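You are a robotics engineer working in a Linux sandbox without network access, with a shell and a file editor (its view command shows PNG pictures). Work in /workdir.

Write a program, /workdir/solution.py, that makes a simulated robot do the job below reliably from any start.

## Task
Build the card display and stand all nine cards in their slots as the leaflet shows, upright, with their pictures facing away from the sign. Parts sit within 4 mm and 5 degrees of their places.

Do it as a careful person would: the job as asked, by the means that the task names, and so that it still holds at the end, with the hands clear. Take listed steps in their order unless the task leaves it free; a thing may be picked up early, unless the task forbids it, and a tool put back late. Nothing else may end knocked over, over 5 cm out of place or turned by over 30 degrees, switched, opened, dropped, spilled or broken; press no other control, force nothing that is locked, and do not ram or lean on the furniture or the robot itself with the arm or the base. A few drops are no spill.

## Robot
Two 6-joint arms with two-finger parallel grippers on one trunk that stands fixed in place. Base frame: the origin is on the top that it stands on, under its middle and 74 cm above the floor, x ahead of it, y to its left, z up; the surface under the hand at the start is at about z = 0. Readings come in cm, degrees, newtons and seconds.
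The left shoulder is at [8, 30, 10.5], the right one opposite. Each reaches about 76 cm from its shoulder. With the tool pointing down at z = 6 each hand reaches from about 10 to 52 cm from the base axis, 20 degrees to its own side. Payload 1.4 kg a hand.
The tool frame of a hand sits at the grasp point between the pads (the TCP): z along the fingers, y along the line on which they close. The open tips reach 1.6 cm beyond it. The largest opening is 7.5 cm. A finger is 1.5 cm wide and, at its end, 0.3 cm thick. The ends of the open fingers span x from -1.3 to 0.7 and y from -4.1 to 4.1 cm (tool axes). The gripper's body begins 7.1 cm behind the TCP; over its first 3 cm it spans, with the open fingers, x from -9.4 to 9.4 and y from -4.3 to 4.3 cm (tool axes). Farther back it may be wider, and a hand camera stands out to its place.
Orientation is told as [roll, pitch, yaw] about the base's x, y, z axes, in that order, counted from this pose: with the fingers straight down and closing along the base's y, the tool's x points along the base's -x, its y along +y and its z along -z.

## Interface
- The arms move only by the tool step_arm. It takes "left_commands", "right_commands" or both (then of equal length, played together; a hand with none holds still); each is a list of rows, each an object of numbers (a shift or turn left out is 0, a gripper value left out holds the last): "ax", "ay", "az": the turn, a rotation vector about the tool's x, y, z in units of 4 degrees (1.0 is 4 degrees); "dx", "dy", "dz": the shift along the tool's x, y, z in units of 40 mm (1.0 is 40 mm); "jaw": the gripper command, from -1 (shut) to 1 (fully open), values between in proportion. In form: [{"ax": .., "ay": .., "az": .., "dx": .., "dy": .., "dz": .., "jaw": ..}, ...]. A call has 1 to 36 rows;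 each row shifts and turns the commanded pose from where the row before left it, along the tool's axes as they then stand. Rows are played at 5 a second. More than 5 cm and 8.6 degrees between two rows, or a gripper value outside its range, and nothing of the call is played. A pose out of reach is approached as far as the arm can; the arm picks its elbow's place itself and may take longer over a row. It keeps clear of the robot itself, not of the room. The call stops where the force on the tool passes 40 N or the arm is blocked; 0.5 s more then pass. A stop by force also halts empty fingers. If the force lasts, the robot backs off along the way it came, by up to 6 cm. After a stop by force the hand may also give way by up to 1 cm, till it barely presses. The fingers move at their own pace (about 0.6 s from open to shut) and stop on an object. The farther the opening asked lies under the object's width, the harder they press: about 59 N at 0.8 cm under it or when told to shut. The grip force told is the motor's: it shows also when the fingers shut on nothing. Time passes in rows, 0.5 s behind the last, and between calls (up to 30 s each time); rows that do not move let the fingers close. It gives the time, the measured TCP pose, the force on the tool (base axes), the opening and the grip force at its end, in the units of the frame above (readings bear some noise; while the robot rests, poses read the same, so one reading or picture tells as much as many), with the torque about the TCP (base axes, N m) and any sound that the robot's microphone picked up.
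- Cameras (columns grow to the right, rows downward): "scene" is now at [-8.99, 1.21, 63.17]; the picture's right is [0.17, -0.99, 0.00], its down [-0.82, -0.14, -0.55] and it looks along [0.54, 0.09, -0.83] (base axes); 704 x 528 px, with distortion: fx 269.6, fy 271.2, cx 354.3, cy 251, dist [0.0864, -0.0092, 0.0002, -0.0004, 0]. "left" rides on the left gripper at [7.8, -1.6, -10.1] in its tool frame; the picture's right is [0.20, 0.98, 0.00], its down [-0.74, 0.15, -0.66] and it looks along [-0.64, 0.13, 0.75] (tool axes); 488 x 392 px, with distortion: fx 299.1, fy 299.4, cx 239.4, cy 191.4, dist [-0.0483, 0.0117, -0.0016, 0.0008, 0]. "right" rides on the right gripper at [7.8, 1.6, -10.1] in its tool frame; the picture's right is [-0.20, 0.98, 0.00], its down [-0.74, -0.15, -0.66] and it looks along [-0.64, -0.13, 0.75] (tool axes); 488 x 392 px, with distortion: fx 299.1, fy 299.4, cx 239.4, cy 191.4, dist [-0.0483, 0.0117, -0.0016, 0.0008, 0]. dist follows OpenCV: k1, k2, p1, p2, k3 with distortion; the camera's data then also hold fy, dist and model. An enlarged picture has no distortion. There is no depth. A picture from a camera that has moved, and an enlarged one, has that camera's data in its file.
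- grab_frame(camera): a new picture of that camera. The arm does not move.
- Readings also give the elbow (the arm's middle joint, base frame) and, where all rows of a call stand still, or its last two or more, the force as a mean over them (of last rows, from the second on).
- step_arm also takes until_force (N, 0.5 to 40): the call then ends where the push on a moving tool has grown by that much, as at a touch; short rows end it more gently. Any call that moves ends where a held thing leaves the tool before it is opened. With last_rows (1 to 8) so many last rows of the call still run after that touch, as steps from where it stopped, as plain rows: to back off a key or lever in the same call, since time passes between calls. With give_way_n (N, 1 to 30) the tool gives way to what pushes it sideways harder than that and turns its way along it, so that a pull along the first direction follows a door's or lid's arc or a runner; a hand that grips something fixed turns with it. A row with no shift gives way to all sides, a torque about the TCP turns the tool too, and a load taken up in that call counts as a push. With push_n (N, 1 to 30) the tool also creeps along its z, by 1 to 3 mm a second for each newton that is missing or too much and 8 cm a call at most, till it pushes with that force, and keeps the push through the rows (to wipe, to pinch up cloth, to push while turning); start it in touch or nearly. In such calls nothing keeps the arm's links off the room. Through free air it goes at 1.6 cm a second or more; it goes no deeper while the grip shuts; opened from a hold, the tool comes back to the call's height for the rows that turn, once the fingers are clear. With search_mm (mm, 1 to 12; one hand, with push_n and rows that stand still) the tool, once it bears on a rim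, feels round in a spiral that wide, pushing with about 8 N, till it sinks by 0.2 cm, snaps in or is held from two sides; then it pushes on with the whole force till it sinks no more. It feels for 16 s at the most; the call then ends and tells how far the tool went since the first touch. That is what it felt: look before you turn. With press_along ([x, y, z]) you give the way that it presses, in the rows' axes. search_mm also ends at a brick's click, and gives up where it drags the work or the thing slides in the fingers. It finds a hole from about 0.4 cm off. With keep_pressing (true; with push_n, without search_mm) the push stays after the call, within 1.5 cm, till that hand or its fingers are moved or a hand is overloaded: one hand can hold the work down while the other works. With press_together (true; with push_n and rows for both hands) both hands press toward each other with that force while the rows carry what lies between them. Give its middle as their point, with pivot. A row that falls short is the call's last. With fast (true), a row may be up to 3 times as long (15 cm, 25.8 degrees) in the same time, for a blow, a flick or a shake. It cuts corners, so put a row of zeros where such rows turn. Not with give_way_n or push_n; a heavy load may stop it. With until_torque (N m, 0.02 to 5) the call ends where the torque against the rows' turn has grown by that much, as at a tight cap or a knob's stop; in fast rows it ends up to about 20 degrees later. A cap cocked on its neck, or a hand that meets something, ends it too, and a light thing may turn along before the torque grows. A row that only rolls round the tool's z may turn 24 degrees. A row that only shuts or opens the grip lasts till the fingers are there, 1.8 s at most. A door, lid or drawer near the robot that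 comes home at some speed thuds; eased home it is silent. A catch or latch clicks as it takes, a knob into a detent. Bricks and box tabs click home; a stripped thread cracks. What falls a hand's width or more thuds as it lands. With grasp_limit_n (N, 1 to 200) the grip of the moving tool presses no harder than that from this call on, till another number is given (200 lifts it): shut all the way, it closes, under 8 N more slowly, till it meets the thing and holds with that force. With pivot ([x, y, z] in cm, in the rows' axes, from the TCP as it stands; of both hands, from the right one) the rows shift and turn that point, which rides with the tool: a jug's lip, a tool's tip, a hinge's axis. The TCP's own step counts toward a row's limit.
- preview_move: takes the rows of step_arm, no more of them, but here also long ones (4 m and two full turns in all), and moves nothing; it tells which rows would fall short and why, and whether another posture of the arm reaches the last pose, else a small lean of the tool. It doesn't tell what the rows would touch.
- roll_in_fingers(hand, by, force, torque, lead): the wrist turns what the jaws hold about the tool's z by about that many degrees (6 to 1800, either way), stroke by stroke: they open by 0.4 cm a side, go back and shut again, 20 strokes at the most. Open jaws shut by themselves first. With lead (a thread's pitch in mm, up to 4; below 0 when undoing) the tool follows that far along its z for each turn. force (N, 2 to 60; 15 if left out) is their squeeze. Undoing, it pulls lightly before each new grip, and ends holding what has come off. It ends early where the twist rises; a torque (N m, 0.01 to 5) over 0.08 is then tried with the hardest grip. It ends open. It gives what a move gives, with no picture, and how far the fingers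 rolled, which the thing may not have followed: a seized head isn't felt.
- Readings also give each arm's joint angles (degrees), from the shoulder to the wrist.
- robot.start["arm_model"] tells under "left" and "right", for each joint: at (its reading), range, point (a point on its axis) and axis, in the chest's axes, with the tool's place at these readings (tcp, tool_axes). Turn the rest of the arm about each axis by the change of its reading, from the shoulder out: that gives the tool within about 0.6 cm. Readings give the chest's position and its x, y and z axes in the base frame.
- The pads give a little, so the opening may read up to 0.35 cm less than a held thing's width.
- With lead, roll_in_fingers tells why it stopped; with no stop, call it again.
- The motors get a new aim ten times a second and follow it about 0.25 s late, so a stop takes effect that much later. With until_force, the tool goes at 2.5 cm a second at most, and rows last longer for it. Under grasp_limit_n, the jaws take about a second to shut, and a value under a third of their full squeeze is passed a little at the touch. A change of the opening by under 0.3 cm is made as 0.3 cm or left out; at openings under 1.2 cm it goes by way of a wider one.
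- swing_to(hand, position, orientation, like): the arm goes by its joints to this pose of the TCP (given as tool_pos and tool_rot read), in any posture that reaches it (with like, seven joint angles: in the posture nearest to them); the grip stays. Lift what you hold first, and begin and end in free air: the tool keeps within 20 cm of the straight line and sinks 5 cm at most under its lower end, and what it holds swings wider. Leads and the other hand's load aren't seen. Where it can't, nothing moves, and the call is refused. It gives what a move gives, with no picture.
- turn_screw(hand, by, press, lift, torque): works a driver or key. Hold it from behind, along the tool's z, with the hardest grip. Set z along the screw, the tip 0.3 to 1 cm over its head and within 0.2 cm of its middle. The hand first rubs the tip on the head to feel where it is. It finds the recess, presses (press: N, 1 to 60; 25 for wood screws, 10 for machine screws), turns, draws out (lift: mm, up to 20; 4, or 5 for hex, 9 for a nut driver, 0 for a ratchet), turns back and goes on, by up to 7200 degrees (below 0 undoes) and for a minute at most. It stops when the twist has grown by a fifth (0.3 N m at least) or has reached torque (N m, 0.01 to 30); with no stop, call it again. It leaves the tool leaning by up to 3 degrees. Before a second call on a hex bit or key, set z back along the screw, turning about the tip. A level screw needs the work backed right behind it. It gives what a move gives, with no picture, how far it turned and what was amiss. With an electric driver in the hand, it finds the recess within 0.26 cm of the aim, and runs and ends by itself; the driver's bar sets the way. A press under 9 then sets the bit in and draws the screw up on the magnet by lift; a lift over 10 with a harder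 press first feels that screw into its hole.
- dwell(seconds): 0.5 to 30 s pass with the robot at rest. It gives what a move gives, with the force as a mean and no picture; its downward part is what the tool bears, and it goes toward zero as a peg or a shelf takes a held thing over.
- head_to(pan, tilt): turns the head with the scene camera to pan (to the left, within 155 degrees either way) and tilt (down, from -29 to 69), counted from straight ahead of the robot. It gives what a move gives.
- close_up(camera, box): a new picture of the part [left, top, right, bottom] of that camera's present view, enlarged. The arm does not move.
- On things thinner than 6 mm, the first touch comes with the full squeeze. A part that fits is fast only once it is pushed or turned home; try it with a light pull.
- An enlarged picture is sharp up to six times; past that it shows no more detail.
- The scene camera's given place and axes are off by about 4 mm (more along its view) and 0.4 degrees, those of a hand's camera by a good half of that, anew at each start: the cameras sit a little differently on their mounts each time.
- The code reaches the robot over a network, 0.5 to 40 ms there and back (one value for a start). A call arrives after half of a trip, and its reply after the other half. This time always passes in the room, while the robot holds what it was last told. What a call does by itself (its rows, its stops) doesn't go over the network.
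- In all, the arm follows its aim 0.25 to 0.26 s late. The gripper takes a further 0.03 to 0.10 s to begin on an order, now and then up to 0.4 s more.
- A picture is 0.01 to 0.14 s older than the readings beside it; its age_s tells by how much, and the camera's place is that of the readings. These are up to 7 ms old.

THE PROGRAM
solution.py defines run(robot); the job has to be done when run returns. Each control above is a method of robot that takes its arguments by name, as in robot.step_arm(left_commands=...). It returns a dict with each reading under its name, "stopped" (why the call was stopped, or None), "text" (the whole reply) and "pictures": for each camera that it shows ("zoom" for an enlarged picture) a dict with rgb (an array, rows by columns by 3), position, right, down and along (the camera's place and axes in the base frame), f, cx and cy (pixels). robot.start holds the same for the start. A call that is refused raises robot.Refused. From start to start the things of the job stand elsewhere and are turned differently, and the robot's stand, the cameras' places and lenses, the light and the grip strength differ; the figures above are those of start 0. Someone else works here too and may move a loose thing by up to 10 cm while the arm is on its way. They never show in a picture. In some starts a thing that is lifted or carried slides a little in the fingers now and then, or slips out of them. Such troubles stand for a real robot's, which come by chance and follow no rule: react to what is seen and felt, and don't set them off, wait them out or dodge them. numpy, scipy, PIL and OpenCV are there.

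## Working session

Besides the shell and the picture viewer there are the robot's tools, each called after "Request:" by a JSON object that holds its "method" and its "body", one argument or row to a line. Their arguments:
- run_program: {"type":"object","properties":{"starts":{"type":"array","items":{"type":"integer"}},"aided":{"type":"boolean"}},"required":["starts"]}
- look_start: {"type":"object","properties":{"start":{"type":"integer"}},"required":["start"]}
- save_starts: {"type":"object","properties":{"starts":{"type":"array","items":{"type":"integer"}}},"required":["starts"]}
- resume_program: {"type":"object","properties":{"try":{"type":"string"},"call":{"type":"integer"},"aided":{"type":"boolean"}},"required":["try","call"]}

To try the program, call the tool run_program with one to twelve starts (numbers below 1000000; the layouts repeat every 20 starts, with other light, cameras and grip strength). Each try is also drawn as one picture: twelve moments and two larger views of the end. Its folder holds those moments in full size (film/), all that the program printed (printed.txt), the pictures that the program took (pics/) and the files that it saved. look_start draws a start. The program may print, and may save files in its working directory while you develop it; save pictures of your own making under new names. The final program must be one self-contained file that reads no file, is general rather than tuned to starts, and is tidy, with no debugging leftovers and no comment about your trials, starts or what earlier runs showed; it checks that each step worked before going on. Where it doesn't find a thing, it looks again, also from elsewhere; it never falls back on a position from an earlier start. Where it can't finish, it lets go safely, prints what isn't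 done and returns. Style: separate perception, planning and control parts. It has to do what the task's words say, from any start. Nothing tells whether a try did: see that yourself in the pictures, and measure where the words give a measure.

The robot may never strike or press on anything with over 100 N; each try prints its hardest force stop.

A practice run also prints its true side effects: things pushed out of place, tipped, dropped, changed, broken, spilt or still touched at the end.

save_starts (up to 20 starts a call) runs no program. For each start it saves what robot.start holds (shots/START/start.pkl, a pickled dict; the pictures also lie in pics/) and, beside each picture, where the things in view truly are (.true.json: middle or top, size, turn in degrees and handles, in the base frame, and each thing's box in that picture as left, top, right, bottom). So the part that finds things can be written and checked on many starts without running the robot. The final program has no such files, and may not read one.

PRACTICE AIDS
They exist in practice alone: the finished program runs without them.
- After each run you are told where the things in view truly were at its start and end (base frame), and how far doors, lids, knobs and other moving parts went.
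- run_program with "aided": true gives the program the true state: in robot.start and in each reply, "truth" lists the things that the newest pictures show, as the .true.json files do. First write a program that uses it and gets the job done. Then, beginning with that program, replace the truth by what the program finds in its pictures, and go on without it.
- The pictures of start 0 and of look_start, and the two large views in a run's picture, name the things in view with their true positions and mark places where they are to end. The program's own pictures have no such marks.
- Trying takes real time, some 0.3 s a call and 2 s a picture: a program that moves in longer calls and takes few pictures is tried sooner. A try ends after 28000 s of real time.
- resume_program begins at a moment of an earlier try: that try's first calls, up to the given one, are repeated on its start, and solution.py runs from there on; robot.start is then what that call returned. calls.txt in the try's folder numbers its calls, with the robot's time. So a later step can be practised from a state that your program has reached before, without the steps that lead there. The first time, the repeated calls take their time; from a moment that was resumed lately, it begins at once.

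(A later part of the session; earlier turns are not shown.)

```bash
cd /workdir && cat src/00_head.py src/10_geometry.py src/20_kit.py src/30_kinematics.py
```

```text
"""Build the card display and stand the nine cards in it.

The program has these parts, in this order:
  geometry    rigid motions
  kit         the shapes of the parts, and the leaflet's plan
  kinematics  the arms and the room that they take
  perception  a filter that fits the shapes to the edges in the hand cameras' pictures,
              and so learns both where the parts are and how the arms' readings err
  planning    grasps, viewpoints and paths that keep clear of everything
  control     joint moves that make up for the joints' friction
  task        the steps of the leaflet, each checked before the next

Lengths are in cm. Joint angles are in degrees, other angles in radians.
"""
import itertools

import cv2
import numpy as np
from scipy import ndimage
from scipy.spatial import ConvexHull
from scipy.spatial.transform import Rotation


# ======================================================================================
# Geometry
# ======================================================================================

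DEG = np.pi / 180
X, Y, Z = np.eye(3)


def unit(v):
    return v / np.maximum(np.linalg.norm(v, axis=-1, keepdims=True), 1e-12)


def pose(position=(0, 0, 0), turn=(0, 0, 0)):
    """The 4x4 pose with this position and rotation vector; either may be a stack."""
    position, turn = np.broadcast_arrays(np.asarray(position, float), np.asarray(turn, float))
    result = np.zeros(position.shape[:-1] + (4, 4))
    rotations = Rotation.from_rotvec(turn.reshape(-1, 3).copy()).as_matrix()
    result[..., :3, :3] = rotations.reshape(turn.shape + (3,))
    result[..., :3, 3] = position
    result[..., 3, 3] = 1
    return result


def from_axes(x, y, z, position):
    columns = np.stack(np.broadcast_arrays(x, y, z, position), -1)
    result = np.zeros(columns.shape[:-2] + (4, 4))
    result[..., :3, :] = columns
    result[..., 3, 3] = 1
    return result


def inverse(p):
    return np.linalg.inv(p)


def transform(p, points):
    """Points (n, 3) moved by a pose or by each of a stack of poses."""
    return points @ np.swapaxes(p[..., :3, :3], -1, -2) + p[..., None, :3, 3]


def turn_of(p):
    return Rotation.from_matrix(p[..., :3, :3]).as_rotvec()


def yaw_of(p):
    return np.arctan2(p[1, 0], p[0, 0])


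def shifted(p, shift):
    """The pose moved along the world's axes."""
    return pose(shift) @ p


def adjoint(p):
    """Takes a twist (turn, shift) from the frame of p to the frame that p is given in."""
    result = np.zeros((6, 6))
    result[:3, :3] = result[3:, 3:] = p[:3, :3]
    result[3:, :3] = np.cross(p[:3, 3], p[:3, :3].T).T
    return result


def line(a, b, count):
    return np.linspace(np.asarray(a, float), np.asarray(b, float), count)


# ======================================================================================
# The kit
# ======================================================================================
# Every part's frame is at the middle of its underside, x across the display, y towards its
# back, z up. Pictures and lettering face -y.

COLOURS = {"wood": (215, 175, 120), "cream": (205, 198, 180), "sign": (165, 45, 45), "mat": (70, 110, 70),
           "tray": (200, 195, 185), "red": (150, 30, 35), "blue": (50, 75, 140), "yellow": (190, 155, 45),
           "green": (35, 100, 55), "pink": (205, 130, 140), "purple": (80, 45, 110), "orange": (200, 100, 30),
           "teal": (30, 110, 110), "black": (30, 28, 28)}
PAINTS = list(COLOURS)


class Shape:
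    """Boxes that hide and obstruct, edges to fit to pictures, and coloured spots to search for."""

    def __init__(self, paint):
        self.paint = paint
        self.boxes, self.edges, self.tubes, self.spots = [], [], [], []

    def block(self, low, high):
        self.boxes.append((np.add(low, high) / 2, np.subtract(high, low) / 2))

    def edge(self, a, b, face, other_face, paint=None, hole=False, weight=1.0):
        self.edges.append(np.r_[a, b, face, other_face, PAINTS.index(paint or self.paint), hole, weight])

    def prism(self, outline, depth, paint=None):
        """The edges of an outline, anticlockwise about depth, that is drawn out along depth."""
        outline, depth = np.array(outline, float), np.array(depth, float)
        along = unit(np.roll(outline, -1, 0) - outline)
        axis = unit(depth)
        faces = np.cross(along, axis)
        for k, (a, b) in enumerate(zip(outline, np.roll(outline, -1, 0))):
            for offset, cap in ((0, -axis), (depth, axis)):
                self.edge(a + offset, b + offset, cap, faces[k], paint)
            if np.cross(along[k - 1], along[k]) @ axis > 0.05:
                self.edge(a, a + depth, faces[k - 1], faces[k], paint)

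    def cuboid(self, low, high, paint=None):
        (x0, y0, z0), (x1, y1, z1) = low, high
        self.block(low, high)
        self.prism([(x0, y0, z0), (x1, y0, z0), (x1, y1, z0), (x0, y1, z0)], (0, 0, z1 - z0), paint)

    def hole(self, x, y, z, length, width):
        corners = np.array([(-1, -1), (1, -1), (1, 1), (-1, 1)]) * (length / 2, width / 2) + (x, y)
        for a, b in zip(corners, np.roll(corners, -1, 0)):
            self.edge((*a, z), (*b, z), Z, np.cross(Z, unit(np.r_[b - a, 0])), hole=True)

    def cylinder(self, x, y, bottom, top, radius, rim=True):
        self.block((x - radius * 0.85, y - radius * 0.85, bottom), (x + radius * 0.85, y + radius * 0.85, top))
        self.tubes.append((x, y, bottom, top, radius, radius))
        if rim:
            self.ring(x, y, top, radius, Z)

    def ring(self, x, y, z, radius, face):
        angles = np.linspace(0, 2 * np.pi, 17)
        spokes = np.c_[np.cos(angles), np.sin(angles), 0 * angles] * radius * 1.013
        for a, b in zip(spokes, spokes[1:]):
            self.edge(a + (x, y, z), b + (x, y, z), face, unit(a + b), weight=0.5)

    def patch(self, a, b, count, paint=None):
        self.spots += [np.r_[p, PAINTS.index(paint or self.paint)] for p in line(a, b, count)]

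    def done(self):
        self.boxes = np.array(self.boxes).reshape(-1, 2, 3)
        self.edges = np.array(self.edges).reshape(-1, 15)
        self.spots = np.array(self.spots).reshape(-1, 4)
        return self


BASE_TOP, SLOT_FLOOR, SLOT_X, SLOT_Y = 2.0, 0.5, 12.0, -1.72
SOCKET_X, SOCKET_Y, SOCKET_TOP, SOCKET_FLOOR = 8.5, 7.6, 5.0, 2.0
STEP_RUN, STEP_TOPS, TAB_HEIGHT, TAB_TIP = 4.5, (3.3, 6.3, 9.3), 1.5, 0.6
SHELF_HEIGHT, CARD_PITCH, CARD_DEPTH = 1.6, 7.3, 1.2
POST_LENGTH, POST_TIP, SIGN_DEPTH = 20.0, 1.0, 2.5
CARD_WIDTH, CARD_THICKNESS, CARD_HEIGHT = 6.4, 0.24, 8.5
TRAY_FLOOR = 0.5


def base_shape():
    shape = Shape("wood")
    shape.cuboid((-14, -10, 0), (14, 10, BASE_TOP))
    for side in (-1, 1):
        shape.hole(side * SLOT_X, SLOT_Y, BASE_TOP, 0.96, 13.56)
        shape.cylinder(side * SOCKET_X, SOCKET_Y, BASE_TOP, SOCKET_TOP, 1.2)
    for y in (-9, -3, 3, 9):
        shape.patch((-13, y, BASE_TOP), (13, y, BASE_TOP), 8)
    return shape.done()


def side_shape():
    shape = Shape("wood")
    outline = [(6.55, 0), (6.75, 0.2), (6.75, STEP_TOPS[2])]
    for step in (2, 1, 0):
        y, z = (step - 1) * STEP_RUN, STEP_TOPS[step]
        shape.block((-0.45, y - STEP_RUN / 2, 0), (0.45, y + STEP_RUN / 2, z))
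        shape.block((-0.45, y - 0.7, z), (0.45, y + 0.7, z + TAB_HEIGHT))
        shape.block((-0.25, y - 0.45, z + TAB_HEIGHT), (0.25, y + 0.45, z + TAB_HEIGHT + TAB_TIP))
        outline += [(y + 0.7, z), (y + 0.7, z + TAB_HEIGHT), (y - 0.7, z + TAB_HEIGHT), (y - 0.7, z),
                    (y - STEP_RUN / 2, z), (y - STEP_RUN / 2, STEP_TOPS[step - 1] if step else 0.2)]
        shape.patch((0, y - 1.5, z), (0, y + 1.5, z), 3)
    shape.prism([(-0.45, y, z) for y, z in outline + [(-6.55, 0)]], (0.9, 0, 0))
    lengths = np.array([edge[3:6] - edge[:3] for edge in shape.edges])
    under_tip = np.array([np.isclose(edge[2], np.add(STEP_TOPS, TAB_HEIGHT)).any() for edge in shape.edges])
    for edge, faint in zip(shape.edges, under_tip & (lengths[:, 2] == 0)):
        edge[14] = 0.0 if faint else 1.0
    return shape.done()


def shelf_shape():
    shape = Shape("cream")
    shape.cuboid((-13.5, -1.8, 0), (13.5, 1.8, SHELF_HEIGHT))
    for x in (-SLOT_X, SLOT_X):
        shape.hole(x, 0, SHELF_HEIGHT, 1.05, 1.55)
    for x in (-CARD_PITCH, 0, CARD_PITCH):
        shape.hole(x, 0, SHELF_HEIGHT, 6.6, 0.55)
    for y in (-1.2, 1.2):
        shape.patch((-13, y, SHELF_HEIGHT), (13, y, SHELF_HEIGHT), 12)
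    return shape.done()


def post_shape():
    shape = Shape("wood")
    shape.cylinder(0, 0, 0, POST_LENGTH - POST_TIP, 0.6, rim=False)
    shape.block((-0.4, -0.4, POST_LENGTH - POST_TIP), (0.4, 0.4, POST_LENGTH))
    shape.tubes.append((0, 0, POST_LENGTH - POST_TIP, POST_LENGTH, 0.6, 0.3))
    shape.ring(0, 0, POST_LENGTH, 0.3, Z)
    shape.patch((0, 0, 4), (0, 0, 19), 8)
    return shape.done()


def sign_shape():
    shape = Shape("sign")
    shape.cuboid((-10.5, -1.1, 0), (10.5, 1.1, 4.5))
    for y in (-0.6, 0.6):
        shape.patch((-10, y, 4.5), (10, y, 4.5), 12)
    return shape.done()


def card_shape(paint):
    shape = Shape(paint)
    x, y = CARD_WIDTH / 2, CARD_THICKNESS / 2
    shape.cuboid((-x, -y, 0), (x, y, CARD_HEIGHT))
    picture = np.array([(-2.32, -y, 2.6), (2.32, -y, 2.6), (2.32, -y, 7.6), (-2.32, -y, 7.6)])
    for a, b in zip(picture, np.roll(picture, -1, 0)):
        shape.edge(0.96 * a + 0.04 * b, 0.04 * a + 0.96 * b, -Y, np.cross(-Y, unit(b - a)), hole=2)
    shape.patch((-2.8, 0, 8.1), (2.8, 0, 8.1), 5)
    for side in (-2.8, 2.8):
        shape.patch((side, 0, 5), (side, 0, 7), 2)
    return shape.done()


# Where the white tray's holders are.
CARD_HOLDERS = [(0, y) for y in (-5.4, 0, 5.4, 10.8)] + [(-8.82, y) for y in (-8.1, -2.7, 2.7, 8.1, 13.5)]
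PACKED_CARDS = ["pink", "red", "teal", "yellow", "green", "purple", "blue", "orange", "black"]
SIDE_HOLDERS = [(6.6, -3.5), (10.6, -3.5)]
POST_HOLDERS = [(6.14, 14.3), (10.36, 9.71)]
CARD_HOLDER_FLOOR, HOLDER_TOP, POST_HOLDER_TOP = 0.7, 1.9, 3.5

# Where the parts lie on the green tray.
SHELF_PLACES, SIGN_PLACE = (-6.6, 0, 6.6), -12.6

# The leaflet: the rows from the front, each from the left as seen from the front.
LEAFLET = [["red", "blue", "yellow"], ["green", "pink", "purple"], ["orange", "teal", "black"]]


def white_tray_shape():
    shape = Shape("tray")
    shape.block((-13.8, -12.2, 0), (13.8, 17.8, TRAY_FLOOR))
    for x, y in CARD_HOLDERS:
        shape.cuboid((x - 3.7, y - 0.6, TRAY_FLOOR), (x + 3.7, y + 0.6, HOLDER_TOP), "wood")
    for x, y in SIDE_HOLDERS:
        shape.block((x - 1.0, y - 5.0, TRAY_FLOOR), (x + 1.0, y + 5.0, HOLDER_TOP))
    for x, y in POST_HOLDERS:
        shape.block((x - 1.1, y - 1.1, TRAY_FLOOR), (x + 1.1, y + 1.1, POST_HOLDER_TOP))
    return shape.done()


def green_tray_shape():
    shape = Shape("mat")
    shape.block((-15.2, -16.0, 0), (15.2, 10.6, TRAY_FLOOR))
    for y in (-15, -9.9, -3.3, 3.3, 9.4):
        shape.patch((-14, y, TRAY_FLOOR), (14, y, TRAY_FLOOR), 8)
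    return shape.done()


# ======================================================================================
# Kinematics
# ======================================================================================

TOOL_DOWN = np.diag([-1.0, 1.0, -1.0])
MOVING_JOINTS = [0, 1, 3, 4, 5, 6]
SQUARE = np.array([0.0, 0.0, 90.0, 0.0, 90.0, 0.0])   # upper arm upright, tool level
ELBOW_BACK = -32.0                                    # the elbow stays about over its mount
OPEN = 7.5


def read_pose(position, angles):
    result = pose(position)
    result[:3, :3] = Rotation.from_euler("xyz", angles, degrees=True).as_matrix() @ TOOL_DOWN
    return result


def pose_angles(p):
    return Rotation.from_matrix(p[:3, :3] @ TOOL_DOWN).as_euler("xyz", degrees=True)


class Chain:
    """An arm as its motors see it. All methods take stacks."""

    def __init__(self, start, hand):
        model, chest = start["arm_model"][hand], np.array(start["chest position"])
        at = np.array(model["at"])[MOVING_JOINTS]
        self.low, self.high = np.array(model["range"])[MOVING_JOINTS].T
        self.low[1] = ELBOW_BACK
        moved, points, axes = np.eye(4), [], []
        for point, axis, change in zip(np.array(model["point"])[MOVING_JOINTS] + chest,
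                                       unit(np.array(model["axis"])[MOVING_JOINTS]), SQUARE - at):
            points.append(transform(moved, point[None])[0])
            axes.append(moved[:3, :3] @ axis)
            moved = moved @ pose(point) @ pose(turn=axis * change * DEG) @ pose(-point)
        tcp = transform(moved, (model["tcp"] + chest)[None])[0]
        wrist = np.array([points[4][0], points[4][1], points[5][2]])
        self.signs = np.sign([axes[0][2], axes[1][1], axes[2][1], axes[3][1], axes[4][2], axes[5][0]])
        self.foot = np.array([points[0][0], points[0][1], points[1][2]])
        self.shoulder = points[1][0] - points[0][0]
        self.upper_arm = points[2][2] - points[1][2]
        ahead, _, up = points[3] - points[2]
        self.forearm, self.forearm_rise = np.hypot(ahead, up), np.arctan2(up, ahead)
        self.wrist_link = wrist[0] - points[3][0]
        self.tool_ahead, self.tool_below = tcp[0] - wrist[0], wrist[2] - tcp[2]

    def links(self, joints):
        """Frames of the shoulder, elbow, wrist and tool, and the joints' points and axes."""
        a = np.moveaxis((np.asarray(joints, float) - SQUARE) * self.signs * DEG, -1, 0)[..., None]
        out, side = np.cos(a[0]) * X + np.sin(a[0]) * Y, np.cos(a[0]) * Y - np.sin(a[0]) * X
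        pitches = np.cumsum(a[1:4], 0)
        ahead, up = np.cos(pitches) * out - np.sin(pitches) * Z, np.sin(pitches) * out + np.cos(pitches) * Z
        shoulder = self.foot + self.shoulder * out
        elbow = shoulder + self.upper_arm * up[0]
        pitch = elbow + self.forearm * (np.cos(self.forearm_rise) * ahead[1] + np.sin(self.forearm_rise) * up[1])
        wrist = pitch + self.wrist_link * ahead[2]
        z = np.cos(a[4]) * ahead[2] + np.sin(a[4]) * side
        x = -np.cos(a[5]) * up[2] - np.sin(a[5]) * np.cross(z, up[2])
        frames = [from_axes(ahead[k], side, up[k], origin) for k, origin in enumerate((shoulder, elbow, pitch))]
        frames.append(from_axes(x, np.cross(z, x), z, wrist + self.tool_ahead * z + self.tool_below * x))
        points = np.stack(np.broadcast_arrays(self.foot, shoulder, elbow, pitch, wrist, wrist), -2)
        axes = np.stack(np.broadcast_arrays(Z, side, side, side, up[2], z), -2) * self.signs[:, None]
        return frames, points, axes

    def tool(self, joints):
        return self.links(joints)[0][-1]

    def solve(self, tool):
        """Joint angles for a tool pose, elbow up; NaN where it is out of reach."""
        x, z = tool[..., :3, 0], tool[..., :3, 2]
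        wrist = tool[..., :3, 3] - self.tool_ahead * z - self.tool_below * x - self.foot
        out = unit(wrist * [1, 1, 0])
        side = np.cross(Z, out)
        sideways = np.sum(z * side, -1)
        ahead = unit(z - sideways[..., None] * side)
        up = np.cross(ahead, side)
        pitch = np.arctan2(-ahead[..., 2], np.sum(ahead * out, -1))
        roll = np.arctan2(-np.sum(x * np.cross(z, up), -1), -np.sum(x * up, -1))
        reach = wrist - self.wrist_link * ahead
        r, h = np.sum(reach * out, -1) - self.shoulder, reach[..., 2]
        cosine = (r * r + h * h - self.upper_arm ** 2 - self.forearm ** 2) / (2 * self.upper_arm * self.forearm)
        bend = np.arccos(np.where(np.abs(cosine) < 1, cosine, np.nan))
        lean = np.arctan2(r, h) - np.arctan2(self.forearm * np.sin(bend), self.upper_arm + self.forearm * cosine)
        elbow = bend + self.forearm_rise - np.pi / 2
        angles = [np.arctan2(out[..., 1], out[..., 0]), lean, elbow, pitch - lean - elbow,
                  np.arcsin(np.clip(sideways, -1, 1)), roll]
        return np.stack(angles, -1) / DEG * self.signs + SQUARE

    def slack(self, joints):
        """Degrees left to the nearest joint limit, or to a stretched elbow."""
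        stretched = SQUARE[2] - 90 + self.forearm_rise / DEG + 10
        room = np.minimum(joints - self.low, self.high - joints).min(-1)
        return np.nan_to_num(np.minimum(room, joints[..., 2] - stretched), nan=-90)

    def rates(self, joints):
        """The tool's (turn, shift) in the world for one degree of each joint."""
        frames, points, axes = self.links(joints)
        return np.vstack([axes.T, np.cross(axes, frames[-1][:3, 3] - points).T]) * DEG


def balls(a, b, count, radius):
    return np.c_[line(a, b, count), np.full(count, radius)]


FINGER_TIP, FINGER_ROOT = 1.6, -6.6
FINGER_OUTLINE = [(FINGER_TIP, 0.7, -0.7), (0.0, 0.8, -1.8), (-2.0, 0.9, -3.5), (-4.0, 1.0, -5.6),
                  (-5.4, 1.1, -7.8), (FINGER_ROOT, 1.2, -9.4)]       # z, and x of both edges


def finger_thickness(z):
    return np.interp(z, [FINGER_ROOT, FINGER_TIP], [2.4, 0.3])


def finger_balls(opening):
    rows = []
    heights, fronts, backs = np.array(FINGER_OUTLINE[::-1]).T
    for z in (1.4, 0.7, 0.0, -0.9, -1.9, -3.0, -4.3, -5.8):
        radius = finger_thickness(z) / 2 + 0.05
        front, back = np.interp(z, heights, fronts) - radius, np.interp(z, heights, backs) + radius
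        for y in (-opening / 2 - radius, opening / 2 + radius):
            rows.append(balls((front, y, z), (back, y, z), 2 + int((front - back) / 1.9), radius))
    return np.vstack(rows)


def link_balls(camera_side):
    """Balls that cover the upper arm, the forearm, the wrist and the gripper's body."""
    camera = (8.8, 1.9 * camera_side, -11.2)
    gripper = [balls((0.2, y, -8.1), (-8.5, y, -8.1), 6, 1.2) for y in (-3.2, 0, 3.2)]
    gripper += [balls((-4.4, 0, -11.5), (-4.4, 0, -18), 3, 3.3), balls((-8.3, 0, -10.6), (-8.3, 0, -10.6), 1, 2.0),
                balls((0, 0.5 * camera_side, -12.5), camera, 5, 0.8), balls(camera, camera, 1, 1.8)]
    return [balls((0, 0, 5), (0, 0, 26.4), 6, 4.2),
            np.vstack([balls((0, 0, 0), (1, 0, 4), 2, 5.0), balls((6, 0, 6), (24.5, 0, 6), 6, 3.9)]),
            np.vstack([balls((0, 0, 0), (2, 0, 3), 2, 4.3), balls((7, 0, 5.5), (7, 0, 7.5), 2, 4.2)]),
            np.vstack(gripper)]
```

```bash
cd /workdir && cat src/40_perception.py; cat dev/tools.py dev/t1.py dev/build.py
```

```text
# ======================================================================================
# Perception
# ======================================================================================

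def spread(tilt, yaw, across, up):
    """Standard deviations of a pose: degrees about x and y, and z; cm along x and y, and z."""
    return np.array([tilt * DEG, tilt * DEG, yaw * DEG, across, across, up])


class Frame:
    """A pose relative to a parent, with six unknowns in the filter."""

    def __init__(self, world, name, parent, local, shape=None):
        self.name, self.parent, self.local, self.shape = name, parent, local, shape
        self.unknowns = slice(6 * len(world.frames), 6 * len(world.frames) + 6)
        world.frames.append(self)

    def pose(self):
        return self.parent.pose() @ self.local if self.parent else self.local

    def twists(self):
        """The world twist that each unknown gives to this frame."""
        return adjoint(self.pose())

    def nudge(self, change):
        self.local = self.local @ pose(change[3:], change[:3])

    def lineage(self):
        return [self] + (self.parent.lineage() if self.parent else [])


class Joints(Frame):
    """Six errors of an arm's joint readings. Several of these add up in one arm."""

    def __init__(self, world, name, parent, arm):
        super().__init__(world, name, parent, np.zeros(6))
        self.arm = arm

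    def pose(self):
        return self.arm.true_tool(self.arm.joints)

    def twists(self):
        _, points, axes = self.arm.chain.links(self.arm.joints + self.arm.offsets())
        return adjoint(self.arm.mount.pose()) @ np.vstack([axes.T, np.cross(points, axes).T]) * DEG

    def nudge(self, change):
        self.local = self.local + change


class ArmModel:
    """Where an arm truly is, given its readings."""

    def __init__(self, world, start, hand):
        self.world, self.hand, self.chain = world, hand, Chain(start, hand)
        read = read_pose(start[hand + "_tool_pos"], start[hand + "_tool_rot"])
        self.joints, self.opening = self.chain.solve(read), OPEN
        self.given_camera = inverse(read) @ camera_pose(start["pictures"][hand])
        self.links = link_balls(np.sign(self.given_camera[1, 3]))
        self.mount = world.add(hand + " mount", None, np.eye(4), spread(0.4, 0.01, 1.2, 0.8))
        self.zeros = Joints(world, hand + " zeros", self.mount, self)
        self.tool = Joints(world, hand + " play", self.zeros, self)
        world.doubt(self.zeros, np.array([1, 1, 1.5, 3, 3, 3]))
        world.doubt(self.tool, JOINT_PLAY)
        self.camera = world.add(hand + " camera", self.tool, self.given_camera, spread(0.2, 0.2, 0.15, 0.25))

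    def offsets(self):
        return self.zeros.local + self.tool.local

    def true_tool(self, joints):
        return self.mount.local @ self.chain.tool(joints + self.offsets())

    def solve(self, tool):
        """The readings that bring the tool truly to this pose."""
        return self.chain.solve(inverse(self.mount.local) @ tool) - self.offsets()

    def moved_to(self, joints):
        """The part of the error that changes with posture is forgotten as the arm moves on."""
        way = np.abs(joints - self.joints).max()
        self.joints = joints
        if way > 0.15:
            keep = 0.97 * np.exp(-way / 30)
            self.tool.local = self.tool.local * keep
            self.world.fade(self.tool, keep, JOINT_PLAY)

    def balls(self, joints, opening):
        """Balls (x, y, z, radius) in the world that cover the arm; the fingers' come last."""
        frames = self.chain.links(joints + self.offsets())[0]
        parts = self.links + [finger_balls(opening)]
        centres = np.concatenate([transform(self.mount.local @ frame, part[:, :3])
                                  for frame, part in zip(frames + frames[-1:], parts)], -2)
        return centres, np.concatenate(parts)[:, 3]

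    def finger_planes(self):
        """The fingers and the plate behind them as convex solids in the tool frame."""
        solids = []
        for side in (-1, 1):
            corners = [(x, side * (self.opening / 2 + out), z) for z, *edges in FINGER_OUTLINE[::5]
                       for x in edges for out in (0, finger_thickness(z))]
            solids.append(np.unique(ConvexHull(corners).equations.round(6), axis=0))
        plate = [(x, y, z) for x in (-9.6, 1.5) for y in (-7, 7) for z in (-10, -6.4)]
        return solids + [np.unique(ConvexHull(plate).equations.round(6), axis=0)]


JOINT_PLAY = np.array([0.06, 0.08, 0.1, 0.12, 0.12, 0.15])
MOST_FRAMES = 32


class World:
    """All frames, and one covariance over their unknowns."""

    def __init__(self, start):
        self.frames = []
        self.covariance = np.zeros((6 * MOST_FRAMES, 6 * MOST_FRAMES))
        self.arms = {hand: ArmModel(self, start, hand) for hand in ("left", "right")}
        self.balance = {hand: np.ones(3) for hand in self.arms}

    def add(self, name, parent, local, deviations, shape=None):
        frame = Frame(self, name, parent, local, shape)
        self.doubt(frame, deviations)
        return frame

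    def things(self):
        return [frame for frame in self.frames if frame.shape is not None]

    def family(self, root):
        return [thing for thing in self.things() if root in thing.lineage()]

    def doubt(self, frame, deviations):
        """Forget what was learnt about a frame."""
        self.fade(frame, 0.0, deviations)

    def fade(self, frame, keep, deviations):
        self.covariance[frame.unknowns] *= keep
        self.covariance[:, frame.unknowns] *= keep
        self.loosen(frame, deviations * np.sqrt(1 - keep * keep))

    def loosen(self, frame, deviations):
        self.covariance[frame.unknowns, frame.unknowns] += np.diag(deviations ** 2)

    def attach(self, frame, parent, local, deviations):
        frame.parent, frame.local = parent, local
        self.doubt(frame, deviations)

    def twists(self, frame):
        result = np.zeros((6, len(self.covariance)))
        for member in frame.lineage():
            result[:, member.unknowns] = member.twists()
        return result

    def deviations(self, frame, reference):
        """How well the frame is known relative to another, along its own axes."""
        relative = adjoint(inverse(frame.pose())) @ (self.twists(frame) - self.twists(reference))
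        return np.sqrt(np.diag(relative @ self.covariance @ relative.T))

    def snapshot(self):
        return [frame.local for frame in self.frames], self.covariance.copy()

    def restore(self, snapshot, change=None):
        for frame, local in zip(self.frames, snapshot[0]):
            frame.local = local
            if change is not None:
                frame.nudge(change[frame.unknowns])
        self.covariance = snapshot[1].copy()

    def boxes(self, things):
        """The things' boxes, as world poses and half sizes."""
        poses = [thing.pose() @ pose(thing.shape.boxes[:, 0]) for thing in things]
        return (np.concatenate(poses + [np.zeros((0, 4, 4))]),
                np.concatenate([thing.shape.boxes[:, 1] for thing in things] + [np.zeros((0, 3))]))


def camera_pose(picture):
    result = from_axes(*(np.array(picture[key], float) for key in ("right", "down", "along", "position")))
    return pose(result[:3, 3], turn_of(result))


class Lens:
    def __init__(self, picture):
        self.focal = np.array([picture["f"], picture.get("fy", picture["f"])])
        self.centre = np.array([picture["cx"], picture["cy"]])
        self.distortion = np.array(picture.get("dist", np.zeros(5)))
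        self.size = np.array(picture["rgb"].shape[1::-1])

    def project(self, points):
        """Pixels of points in the camera's frame; far outside for those behind it."""
        depth = points[..., 2:]
        flat = np.where(depth > 1, points[..., :2] / np.maximum(depth, 1), 9.0)
        k1, k2, p1, p2, _ = self.distortion
        x, y = flat[..., 0], flat[..., 1]
        r2 = np.minimum(x * x + y * y, 2.0)
        gain = 1 + r2 * (k1 + r2 * k2)
        bent = np.stack([x * gain + 2 * p1 * x * y + p2 * (r2 + 2 * x * x),
                         y * gain + 2 * p2 * x * y + p1 * (r2 + 2 * y * y)], -1)
        return self.centre + self.focal * bent

    def inside(self, pixels, border=3):
        return np.all((pixels > border) & (pixels < self.size - 1 - border), -1)


def chroma(rgb):
    """Colour apart from brightness."""
    rgb = np.asarray(rgb, np.float32) + 8
    total = rgb.sum(-1)
    return np.stack([(rgb[..., 0] - rgb[..., 1]) / total, (rgb[..., 1] - rgb[..., 2]) / total], -1)


def likeness(rgb, paints):
    """From 0 to 1: how much these colours look like the paints with these numbers."""
    wanted = np.array(list(COLOURS.values()), np.float32)[paints]
    reference = chroma(wanted)
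    tolerance = 0.035 + 0.22 * np.linalg.norm(reference, axis=-1)
    off = np.linalg.norm(chroma(rgb) - reference, axis=-1) / tolerance
    brighter = np.log((rgb.sum(-1) + 24) / (wanted.sum(-1) + 24))
    return np.exp(-0.5 * (off ** 2 + (np.maximum(np.abs(brighter + 0.1) - 0.5, 0) / 0.25) ** 2))


class View(Lens):
    """One picture of a hand camera."""

    def __init__(self, picture, camera, balance):
        super().__init__(picture)
        self.camera = camera
        self.rgb = cv2.GaussianBlur(picture["rgb"].astype(np.float32), (0, 0), 0.7) * balance.astype(np.float32)

    def colours(self, pixels):
        pixels = np.clip(pixels, -9, 2000).astype(np.float32)
        return cv2.remap(self.rgb, pixels[..., 0], pixels[..., 1], cv2.INTER_LINEAR, borderMode=cv2.BORDER_REPLICATE)


def hidden_by_boxes(eye, points, poses, halves):
    """For each point and box: does the box lie between the eye and the point?"""
    to_box = inverse(poses)
    origin, way = transform(to_box, eye[None]), (points - eye) @ np.swapaxes(to_box[:, :3, :3], 1, 2)
    way = np.where(np.abs(way) < 1e-9, 1e-9, way)
    a, b = (-halves[:, None] - origin) / way, (halves[:, None] - origin) / way
    near, far = np.minimum(a, b).max(-1), np.maximum(a, b).min(-1)
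    return ((near < far) & (near < 1) & (far > 0)).T


def hidden_by_planes(eye, points, planes, margin):
    height, rate = planes[:, :3] @ eye + planes[:, 3] - margin, (points - eye) @ planes[:, :3].T
    crossing = -height / np.where(np.abs(rate) < 1e-9, 1e-9, rate)
    near, far = np.where(rate < 0, crossing, 0).max(1), np.where(rate >= 0, crossing, 1).min(1)
    return near < np.minimum(far, 1)


def hidden_by_balls(eye, points, centres, radii):
    way = points - eye
    length = np.linalg.norm(way, axis=1, keepdims=True)
    along = np.clip(way / length @ (centres - eye).T, 0, length)
    across = np.sum((centres - eye) ** 2, 1) - 2 * along * (way / length @ (centres - eye).T) + along ** 2
    return (across < radii ** 2).any(1)


def hidden_by_arms(world, camera, points):
    eye, hidden = camera.pose()[:3, 3], np.zeros(len(points), bool)
    for arm in world.arms.values():
        to_tool = inverse(arm.tool.pose())
        for planes in arm.finger_planes()[:3 if camera is arm.camera else 2]:
            hidden |= hidden_by_planes(transform(to_tool, eye[None])[0], transform(to_tool, points), planes, 0.2)
        centres, radii = arm.balls(arm.joints, arm.opening)
        count = 6 + 8 + 4 if camera is arm.camera else sum(map(len, arm.links))
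        hidden |= hidden_by_balls(eye, points, centres[:count], radii[:count] + 0.2)
    return hidden


def outline_edges(shape, eye):
    """The edges of a shape, and the outlines of its round pieces as seen from the eye."""
    edges = [shape.edges]
    for x, y, bottom, top, radius, top_radius in shape.tubes:
        towards = (eye - (x, y, 0)) * (1, 1, 0)
        share = min(radius / np.linalg.norm(towards), 0.9)
        for side in (-1, 1):
            out = share * unit(towards) + side * np.sqrt(1 - share ** 2) * np.cross(Z, unit(towards))
            a, b = (x, y, bottom) + radius * out, (x, y, top) + top_radius * out
            edges.append(np.r_[a, b, unit(out + 0.05 * unit(towards)), unit(out - 0.05 * unit(towards)),
                               PAINTS.index(shape.paint), 0, 1][None])
    return np.vstack(edges)


class Samples:
    """Points on the edges that a view should show, each with a direction across its edge.

    That direction points into the part along an outline, and to the brighter face along a
    crease or the rim of a hole (signed). Pixels, rates and weights are filled in by place().
    """

    def __init__(self, world, view, things, spacing):
        self.view, self.things = view, things
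        camera = view.camera.pose()
        rows = [self.on_thing(thing, camera, spacing) for thing in things]
        self.owner = np.repeat(np.arange(len(things)), [len(row) for row in rows])
        self.rows = np.vstack(rows)
        self.place(world)
        keep = view.inside(self.pixels) & ~hidden_by_arms(world, view.camera, self.points)
        blockers = world.things()
        poses, halves = world.boxes(blockers)
        box_owner = np.repeat(np.arange(len(blockers)), [len(b.shape.boxes) for b in blockers])
        owner = np.array([blockers.index(thing) for thing in things])[self.owner[keep]]
        own = owner[:, None] == box_owner
        nearer = self.points[keep] + 0.3 * unit(camera[:3, 3] - self.points[keep])
        keep[keep] = ~((hidden_by_boxes(camera[:3, 3], self.lifted[keep], poses, halves) & own)
                       | (hidden_by_boxes(camera[:3, 3], nearer, poses, halves + 0.06) & ~own)).any(1)
        self.rows, self.owner = self.rows[keep], self.owner[keep]
        self.paint, self.signed, self.weight = self.rows[:, 12].astype(int), self.rows[:, 13] > 0, self.rows[:, 14]
        self.place(world)

    def on_thing(self, thing, camera, spacing):
        to_camera = inverse(camera) @ thing.pose()
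        eye = inverse(to_camera)[:3, 3]
        edges = outline_edges(thing.shape, eye)
        edges = edges[edges[:, 14] > 0]
        depth = np.maximum(transform(to_camera, (edges[:, :3] + edges[:, 3:6]) / 2)[:, 2], 6)
        sight = unit(eye - (edges[:, :3] + edges[:, 3:6]) / 2)
        pixels = np.linalg.norm(np.cross(edges[:, 3:6] - edges[:, :3], sight), axis=1) * self.view.focal[0] / depth
        counts = np.where(pixels > 3, np.ceil(pixels / np.maximum(spacing, np.sqrt(pixels) / 2)), 0).astype(int)
        share = np.concatenate([(np.arange(count) + 0.5) / count for count in counts] + [[]])
        edges = np.repeat(edges, counts, 0)
        a, b, face, other, paint, hole, weight = np.split(edges, [3, 6, 9, 12, 13, 14], 1)
        points = a + share[:, None] * (b - a)
        sight = unit(eye - points)
        facing, other_facing = (np.sum(sight * f, 1, keepdims=True) for f in (face, other))
        crease = (np.minimum(facing, other_facing) > 0.05) & (hole == 0)
        up = thing.pose()[2, :3]
        brighter = (face - other) @ up[:, None]
        signed = (crease & (np.abs(brighter) > 0.6)) | (hole == 1)
        shaded = np.where((brighter > 0) | (hole > 0), other, face)
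        inward = np.where(crease | (hole > 0), -shaded, -unit(face + other))
        weight = weight * np.where(crease & ~signed, 0.3, 1.0)
        seen = np.where(hole > 0, facing > 0.15, np.maximum(facing, other_facing) > 0)[:, 0]
        lift = 0.02 * np.where(hole > 0, face, face + other)
        return np.c_[points, unit(b - a), inward, lift, paint, signed, weight][seen]

    def place(self, world):
        """Where the samples fall in the picture, and how the unknowns shift them across their edges."""
        poses = np.array([thing.pose() for thing in self.things])[self.owner]
        self.points, along, inward, lift = (np.einsum("nij,nj->ni", poses[:, :3, :3], self.rows[:, k:k + 3])
                                            for k in (0, 3, 6, 9))
        self.points += poses[:, :3, 3]
        self.lifted = self.points + lift
        to_camera = inverse(self.view.camera.pose())
        self.pixels = self.view.project(transform(to_camera, self.points))
        slopes = np.stack([self.view.project(transform(to_camera, self.points + 0.01 * axis)) - self.pixels
                           for axis in (X, Y, Z)], -1) / 0.01
        self.along = unit(np.einsum("nij,nj->ni", slopes, along))
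        across = self.along[:, ::-1] * (1, -1)
        self.across = across * np.where(np.einsum("ni,nij,nj->n", across, slopes, inward) < 0, -1, 1)[:, None]
        gradient = np.einsum("ni,nij->nj", self.across, slopes)
        self.per_twist = np.c_[np.cross(self.points, gradient), gradient]

    def rates(self, world):
        camera = world.twists(self.view.camera)
        result = np.zeros((len(self.rows), camera.shape[1]))
        for number, thing in enumerate(self.things):
            result[self.owner == number] = self.per_twist[self.owner == number] @ (world.twists(thing) - camera)
        return result

    def profiles(self, reach, step):
        """Offsets across the edges, the contrast there, and how much it looks like the edge sought."""
        extra = round(2 / step)
        offsets = np.arange(-round(reach / step) - extra, round(reach / step) + extra + 1) * step
        track = self.pixels[:, None] + offsets[:, None] * self.across[:, None]
        colours = sum(self.view.colours(track + k * self.along[:, None]) for k in (-1.2, 0, 1.2)) / 3
        half = extra // 2
        inner, outer = colours[:, extra + half:-extra + half], colours[:, extra - half:-extra - half]
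        change = inner - outer
        contrast = np.where(self.signed[:, None], change.mean(-1), np.sqrt((change ** 2).mean(-1)))
        level = np.sqrt((inner + outer).mean(-1) / 2 + 20)
        match = likeness(colours[:, 2 * extra:], self.paint[:, None])
        strength = np.tanh(np.maximum(contrast, 0) / (1.3 * level)) * (0.3 + 0.7 * match)
        return offsets[extra:-extra], contrast, strength * self.view.inside(track[:, extra:-extra], 1)

    def candidates(self, reach):
        """For each sample the edges nearby, to a fraction of a pixel, and their strengths."""
        offsets, contrast, strength = self.profiles(reach, 0.5)
        before, here, after = contrast[:, :-2], contrast[:, 1:-1], contrast[:, 2:]
        peak = (here > before) & (here >= after)
        fraction = 0.5 * (before - after) / np.minimum(before - 2 * here + after, -1e-6)
        return offsets[1:-1] + 0.5 * np.where(peak, fraction, 0), np.where(peak, strength[:, 1:-1], 0)


def search_modes(samples, rates, state, reach, random):
    """Try many states, in ever closer rounds, for the one that lays the samples on edges."""
    offsets, _, strength = samples.profiles(reach, 1.0)
    chosen = random.permutation(len(rates))[:260]
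    rates, strength, weight = rates[chosen], strength[chosen], samples.weight[chosen]
    rows, best = np.arange(len(chosen)), np.zeros((1, rates.shape[1]))
    for width, blur in ((0.45, 0.16), (0.25, 0.1), (0.12, 0.06), (0.06, 0.03), (0.03, 0.0), (0.015, 0.0)):
        blur = max(1.0, blur * reach)
        cone = -0.5 * np.abs(np.arange(-int(2 * blur), int(2 * blur) + 1)) / blur
        field = np.maximum(ndimage.grey_dilation(strength, structure=0.7 * cone[None]), 0) - 0.5 * strength.mean()
        scatter = np.linalg.inv(np.eye(rates.shape[1]) / 2 + rates.T @ rates / len(rates) / (width * reach) ** 2)
        tries = np.repeat(best, 2400 // len(best), 0)
        steps = random.standard_normal(tries.shape) * random.uniform(0.15, 0.8, (len(tries), 1))
        tries = np.vstack([best, tries + steps @ np.linalg.cholesky(scatter).T])
        columns = np.clip(np.rint(tries @ rates.T - offsets[0]), 0, len(offsets) - 1).astype(int)
        score = field[rows, columns] @ weight / weight.sum() - 0.004 * np.sum((tries + state) ** 2, 1)
        best = tries[np.argsort(-score)[:12]]
    return best[0]


def refine_modes(samples, rates, state, tolerances):
    """Robust least squares on the nearest edges. Gives the step and the information gained."""
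    offsets, strength = samples.candidates(2 + 2 * tolerances[0])
    rows, step = np.arange(len(rates)), np.zeros(rates.shape[1])
    trust = samples.weight * min(1.0, 70 / samples.weight.sum()) / 0.35 ** 2
    for tolerance in np.repeat(tolerances, 2):
        misses = offsets - (rates @ step)[:, None]
        merit = strength / (1 + (misses / tolerance) ** 2) ** 2
        nearest = merit.argmax(1)
        weight = trust * merit[rows, nearest]
        information = rates.T @ (rates * weight[:, None])
        step += np.linalg.solve(information + np.eye(len(step)),
                                rates.T @ (weight * misses[rows, nearest]) - state - step)
    return step, information


class Fit:
    """How well each thing's edges were found in a view."""

    def __init__(self, samples, surprise):
        offsets, strength = samples.candidates(2.0)
        found = np.minimum((strength * (np.abs(offsets) < 1.0)).max(1, initial=0) / 0.5, 1)
        sure = samples.weight * (samples.weight > 0.4)
        self.amount = {thing: sure[samples.owner == k].sum() for k, thing in enumerate(samples.things)}
        self.share = {thing: (sure * found)[samples.owner == k].sum() / max(self.amount[thing], 1e-6)
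                      for k, thing in enumerate(samples.things)}
        self.total, self.overall, self.surprise = sure.sum(), (sure * found).sum() / max(sure.sum(), 1e-6), surprise
        self.good = self.total >= 12 and self.overall > 0.55 and surprise < 6


def fit_view(world, view, things, seed=0):
    """Correct the world by the edges of these things in a view; leave it alone if they aren't found."""
    random, before = np.random.default_rng(seed), world.snapshot()
    samples = Samples(world, view, things, 5.0)
    if len(samples.rows) < 12:
        return Fit(samples, 0.0)
    values, vectors = np.linalg.eigh(world.covariance)
    root = vectors * np.sqrt(np.maximum(values, 0))
    _, sizes, modes = np.linalg.svd(samples.rates(world) @ root / np.sqrt(len(samples.rows)), full_matrices=False)
    modes = root @ modes[:max(1, np.sum(sizes > 0.01))].T
    state, reach = np.zeros(modes.shape[1]), min(3.5 * np.linalg.norm(sizes), 45.0)
    while reach > 2.5:
        state += search_modes(samples, samples.rates(world) @ modes, state, reach + 2, random)
        world.restore(before, modes @ state)
        samples, reach = Samples(world, view, things, 5.0), reach / 3 if reach > 14 else 0
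        if len(samples.rows) < 12:
            world.restore(before)
            return Fit(samples, 0.0)
    for tolerances in ((2.5, 1.6), (1.2, 0.8)):
        step, information = refine_modes(samples, samples.rates(world) @ modes, state, tolerances)
        state += step
        world.restore(before, modes @ state)
        samples.place(world)
    fit = Fit(samples, np.sqrt(max(state @ state - len(state), 0)))
    if fit.good:
        world.covariance -= modes @ (np.eye(len(state)) - np.linalg.inv(np.eye(len(state)) + information)) @ modes.T
    else:
        world.restore(before)
    return fit

import sys,json,glob,pickle,os,time
sys.path.insert(0,'/workdir')
from solution import *
np.set_printoptions(precision=2,suppress=True,linewidth=200)
def load(f):
    c=json.load(open(f.replace('.png','.json')))
    c={k:(np.array(v) if isinstance(v,list) else v) for k,v in c.items()}
    c['rgb']=cv2.imread(f)[:,:,::-1].copy(); return c
def overlay(world,view,things=None,s=2):
    im=cv2.resize(np.clip(view.rgb[:,:,::-1],0,255).astype(np.uint8),None,fx=s,fy=s,interpolation=cv2.INTER_CUBIC)
    sm=Samples(world,view,things or world.things(),4.0)
    if len(sm.rows)==0: return im
    off,st=sm.candidates(2.0);f=(st*(np.abs(off)<1)).max(1)
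    for p,k,w in zip(sm.pixels,f,sm.weight):
        cv2.circle(im,tuple(np.rint(((p+.5)*s-.5)*8).astype(int)),8,(0,255,0) if k>.4 else (0,255,255) if k>.2 else (255,0,255) if w>.4 else (255,160,0),-1,cv2.LINE_AA,3)
    return im
def grid(ims,out,cols=2):
    h=max(i.shape[0] for i in ims);w=max(i.shape[1] for i in ims);rows=(len(ims)+cols-1)//cols
    S=np.zeros((rows*h,cols*w,3),np.uint8)
    for k,i in enumerate(ims):
        r,c=divmod(k,cols);S[r*h:r*h+i.shape[0],c*w:c*w+i.shape[1]]=i
    cv2.imwrite(out,S)
from tools import *
d=pickle.load(open('/workdir/shots/9/start.pkl','rb'))
w=World(d)
base=w.add('base',None,pose([46.9,-6.6,0],[0,0,58*DEG]),spread(.02,.5,.1,.02),base_shape())
tray=w.add('tray',None,pose([25.7,14.9,0],[0,0,138*DEG]),spread(.05,.5,.1,.02),white_tray_shape())
for (x,y),c in zip(CARD_HOLDERS,PACKED_CARDS): w.add(c,tray,pose([x,y,.7]),spread(.3,.3,.03,.02),card_shape(c))
for (x,y) in SIDE_HOLDERS: w.add('side',tray,pose([x,y,.5]),spread(.3,.3,.03,.02),side_shape())
for (x,y) in POST_HOLDERS: w.add('post',tray,pose([x,y,.5]),spread(.3,.3,.03,.02),post_shape())
mat=w.add('mat',None,pose([69.7,-32.3,0],[0,0,-143*DEG]),spread(.05,.5,.1,.02),green_tray_shape())
for y in SHELF_PLACES: w.add('shelf',mat,pose([0,y,.5]),spread(.05,.3,.05,.02),shelf_shape())
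w.add('sign',mat,pose([0,SIGN_PLACE,.5]),spread(.05,.3,.05,.02),sign_shape())
ims=[]
w.arms['left'].joints=np.array([-20,0,90,45,90,0.])
for hand in('right','left'):
  a=w.arms[hand]
  for i,f in enumerate(sorted(glob.glob(f'/workdir/runs/007_start9/pics/*_{hand}.png'))[1:15]):
    p=load(f);a.moved_to(a.chain.solve(camera_pose(p)@inverse(a.given_camera)))
    v=View(p,a.camera,np.ones(3));t=time.time();o=[]
    for g in (base,mat,tray):
        if g is not base and i<3: continue
        r=fit_view(w,v,w.family(g));o.append('%s %d %.2f %.1f %s'%(g.name,r.total,r.overall,r.surprise,r.good))
    print(hand,i,o,'%.2f'%(time.time()-t),a.zeros.local,a.mount.local[:3,3])
    if i in(5,9): ims.append(overlay(w,v))
  a.joints=np.array([-20,0,90,45,90,0.])
grid(ims,'/workdir/view/a.png')
import glob,sys
files=sorted(glob.glob('/workdir/src/[0-9]*.py'))
extra=sys.argv[1:]
s=''.join(open(f).read() for f in files+extra).rstrip()+'\n'
open('/workdir/solution.py','w').write(s)
```

View /workdir/start0/pics/000_scene.png

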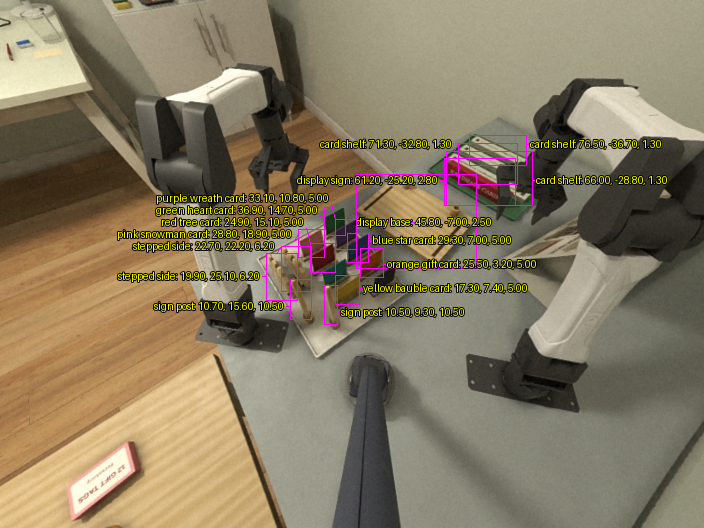

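```bash
cd /workdir && ls shots/9 shots/9/pics; cat shots/9/pics/*scene.true.json | head -150; ls runs/007_start9 runs/007_start9/pics | head -60; cat dev/sheet.py dev/rect.py
```

```text
shots/9:
pics
start.pkl

shots/9/pics:
000_left.json
000_left.png
000_left.true.json
000_right.json
000_right.png
000_right.true.json
000_scene.json
000_scene.png
000_scene.true.json
{"time_s": 0.0, "things": [{"name": "display base", "centre": [46.9, -6.6, 2.5], "size": [28.0, 20.0, 5.0], "yaw": 58.0, "tilt": 0, "foot_top_z": [0.0, 5.0], "box": [267, 190, 405, 358]}, {"name": "stepped side", "centre": [23.1, 22.0, 6.2], "size": [0.9, 13.5, 11.4], "yaw": 138.0, "tilt": 0, "foot_top_z": [0.5, 11.9], "box": [536, 242, 561, 333]}, {"name": "sign post", "centre": [11.5, 8.5, 10.5], "size": [1.2, 1.2, 20.0], "yaw": 138.0, "tilt": 0, "foot_top_z": [0.5, 20.5], "box": [529, 148, 563, 204]}, {"name": "stepped side", "centre": [20.2, 24.7, 6.2], "size": [0.9, 13.5, 11.4], "yaw": 138.0, "tilt": 0, "foot_top_z": [0.5, 11.9], "box": [558, 241, 585, 307]}, {"name": "sign post", "centre": [11.5, 14.7, 10.5], "size": [1.2, 1.2, 20.0], "yaw": 138.0, "tilt": 0, "foot_top_z": [0.5, 20.5], "box": [555, 174, 594, 226]}, {"name": "display sign", "centre": [62.1, -22.3, 2.8], "size": [21.0, 2.2, 4.5], "yaw": -143.0, "tilt": 0, "foot_top_z": [0.5, 5.0], "box": [186, 201, 234, 322]}, {"name": "card shelf", "centre": [73.7, -37.6, 1.3], "size": [27.0, 3.6, 1.6], "yaw": -143.0, "tilt": 0, "foot_top_z": [0.5, 2.1], "box": [71, 177, 143, 320]}, {"name": "red tree card", "centre": [25.7, 14.9, 5.0], "size": [6.4, 0.2, 8.5], "yaw": 138.0, "tilt": 0, "foot_top_z": [0.7, 9.2], "box": [486, 260, 533, 278]}, {"name": "blue star card", "centre": [30.4, 7.0, 5.0], "size": [6.4, 0.2, 8.5], "yaw": 138.0, "tilt": 0, "foot_top_z":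 [0.7, 9.2], "box": [435, 246, 478, 264]}, {"name": "yellow bauble card", "centre": [18.4, 6.9, 5.0], "size": [6.4, 0.2, 8.5], "yaw": 138.0, "tilt": 0, "foot_top_z": [0.7, 9.2], "box": [481, 202, 526, 222]}, {"name": "card shelf", "centre": [69.7, -32.3, 1.3], "size": [27.0, 3.6, 1.6], "yaw": -143.0, "tilt": 0, "foot_top_z": [0.5, 2.1], "box": [109, 182, 177, 327]}, {"name": "green heart card", "centre": [37.6, 15.1, 5.0], "size": [6.4, 0.2, 8.5], "yaw": 138.0, "tilt": 0, "foot_top_z": [0.7, 9.2], "box": [439, 308, 484, 323]}, {"name": "pink snowman card", "centre": [29.3, 19.0, 5.0], "size": [6.4, 0.2, 8.5], "yaw": 138.0, "tilt": 0, "foot_top_z": [0.7, 9.2], "box": [488, 291, 537, 308]}, {"name": "purple wreath card", "centre": [34.0, 11.1, 5.0], "size": [6.4, 0.2, 8.5], "yaw": 138.0, "tilt": 0, "foot_top_z": [0.7, 9.2], "box": [437, 276, 481, 293]}, {"name": "card shelf", "centre": [65.7, -27.1, 1.3], "size": [27.0, 3.6, 1.6], "yaw": -143.0, "tilt": 0, "foot_top_z": [0.5, 2.1], "box": [147, 188, 211, 333]}, {"name": "orange gift card", "centre": [26.8, 3.0, 5.0], "size": [6.4, 0.2, 8.5], "yaw": 138.0, "tilt": 0, "foot_top_z": [0.7, 9.2], "box": [434, 217, 476, 236]}]}runs/007_start9:
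calls.txt
film
film.png
pics
printed.txt
solution.py

runs/007_start9/pics:
000_left.json
000_left.png
000_right.json
000_right.png
000_scene.json
000_scene.png
004_right.json
004_right.png
008_right.json
008_right.png
011_right.json
011_right.png
014_right.json
014_right.png
018_right.json
018_right.png
021_right.json
021_right.png
025_right.json
025_right.png
028_right.json
028_right.png
031_right.json
031_right.png
035_right.json
035_right.png
038_right.json
038_right.png
042_right.json
042_right.png
045_right.json
045_right.png
049_right.json
049_right.png
052_right.json
052_right.png
056_right.json
056_right.png
059_right.json
059_right.png
062_right.json
062_right.png
066_right.json
066_right.png
069_right.json
069_right.png
073_right.json
073_right.png
076_right.json
076_right.png
079_right.json
import sys,cv2,numpy as np
def sheet(files,out,cols=3,scale=1.0):
    ims=[cv2.imread(f) for f in files]
    ims=[cv2.resize(i,None,fx=scale,fy=scale,interpolation=cv2.INTER_AREA if scale<1 else cv2.INTER_CUBIC) for i in ims]
    h=max(i.shape[0] for i in ims);w=max(i.shape[1] for i in ims)
    rows=(len(ims)+cols-1)//cols
    S=np.zeros((rows*h,cols*w,3),np.uint8)
    for k,(i,f) in enumerate(zip(ims,files)):
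        r,c=divmod(k,cols);S[r*h:r*h+i.shape[0],c*w:c*w+i.shape[1]]=i
        cv2.putText(S,f[-30:],(c*w+3,r*h+14),0,0.45,(0,255,255),1)
    cv2.imwrite(out,S)
if __name__=='__main__':
    sheet(sys.argv[4:],sys.argv[1],int(sys.argv[2]),float(sys.argv[3]))
import json,cv2,numpy as np
def load(f):
    c=json.load(open(f.replace('.png','.json')))
    c={k:(np.array(v) if isinstance(v,list) else v) for k,v in c.items()}
    c['rgb']=cv2.imread(f)[:,:,::-1].copy(); return c
def proj(c,P):
    d=P-c['position'];z=d@c['along']
    return np.stack([c['cx']+c['f']*(d@c['right'])/z,c['cy']+c['f']*(d@c['down'])/z],-1)
def rect(c,o,ex,ey,xr,yr,s=40,grid=True):
    xs=np.arange(xr[0]*s,xr[1]*s)/s; ys=np.arange(yr[1]*s,yr[0]*s,-1)/s
    X,Y=np.meshgrid(xs,ys); P=np.array(o)+X[...,None]*np.array(ex)+Y[...,None]*np.array(ey)
    uv=proj(c,P).astype(np.float32)
    im=cv2.remap(c['rgb'][:,:,::-1],uv[...,0],uv[...,1],cv2.INTER_CUBIC).copy()
    if grid:
        for x in range(int(np.ceil(xr[0])),int(xr[1])+1):
            u=int((x-xr[0])*s); cv2.putText(im,str(x),(u-5,12),0,0.4,(255,0,0),1)
            for y in range(int(np.ceil(yr[0])),int(yr[1])+1):
                v=int((yr[1]-y)*s); cv2.circle(im,(u,v),1,(255,0,0),-1); cv2.putText(im,str(y),(0,v+4),0,0.4,(255,0,0),1)
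    return im
def axes(yaw):
    a=np.radians(yaw);return np.array([np.cos(a),np.sin(a),0]),np.array([-np.sin(a),np.cos(a),0])
```

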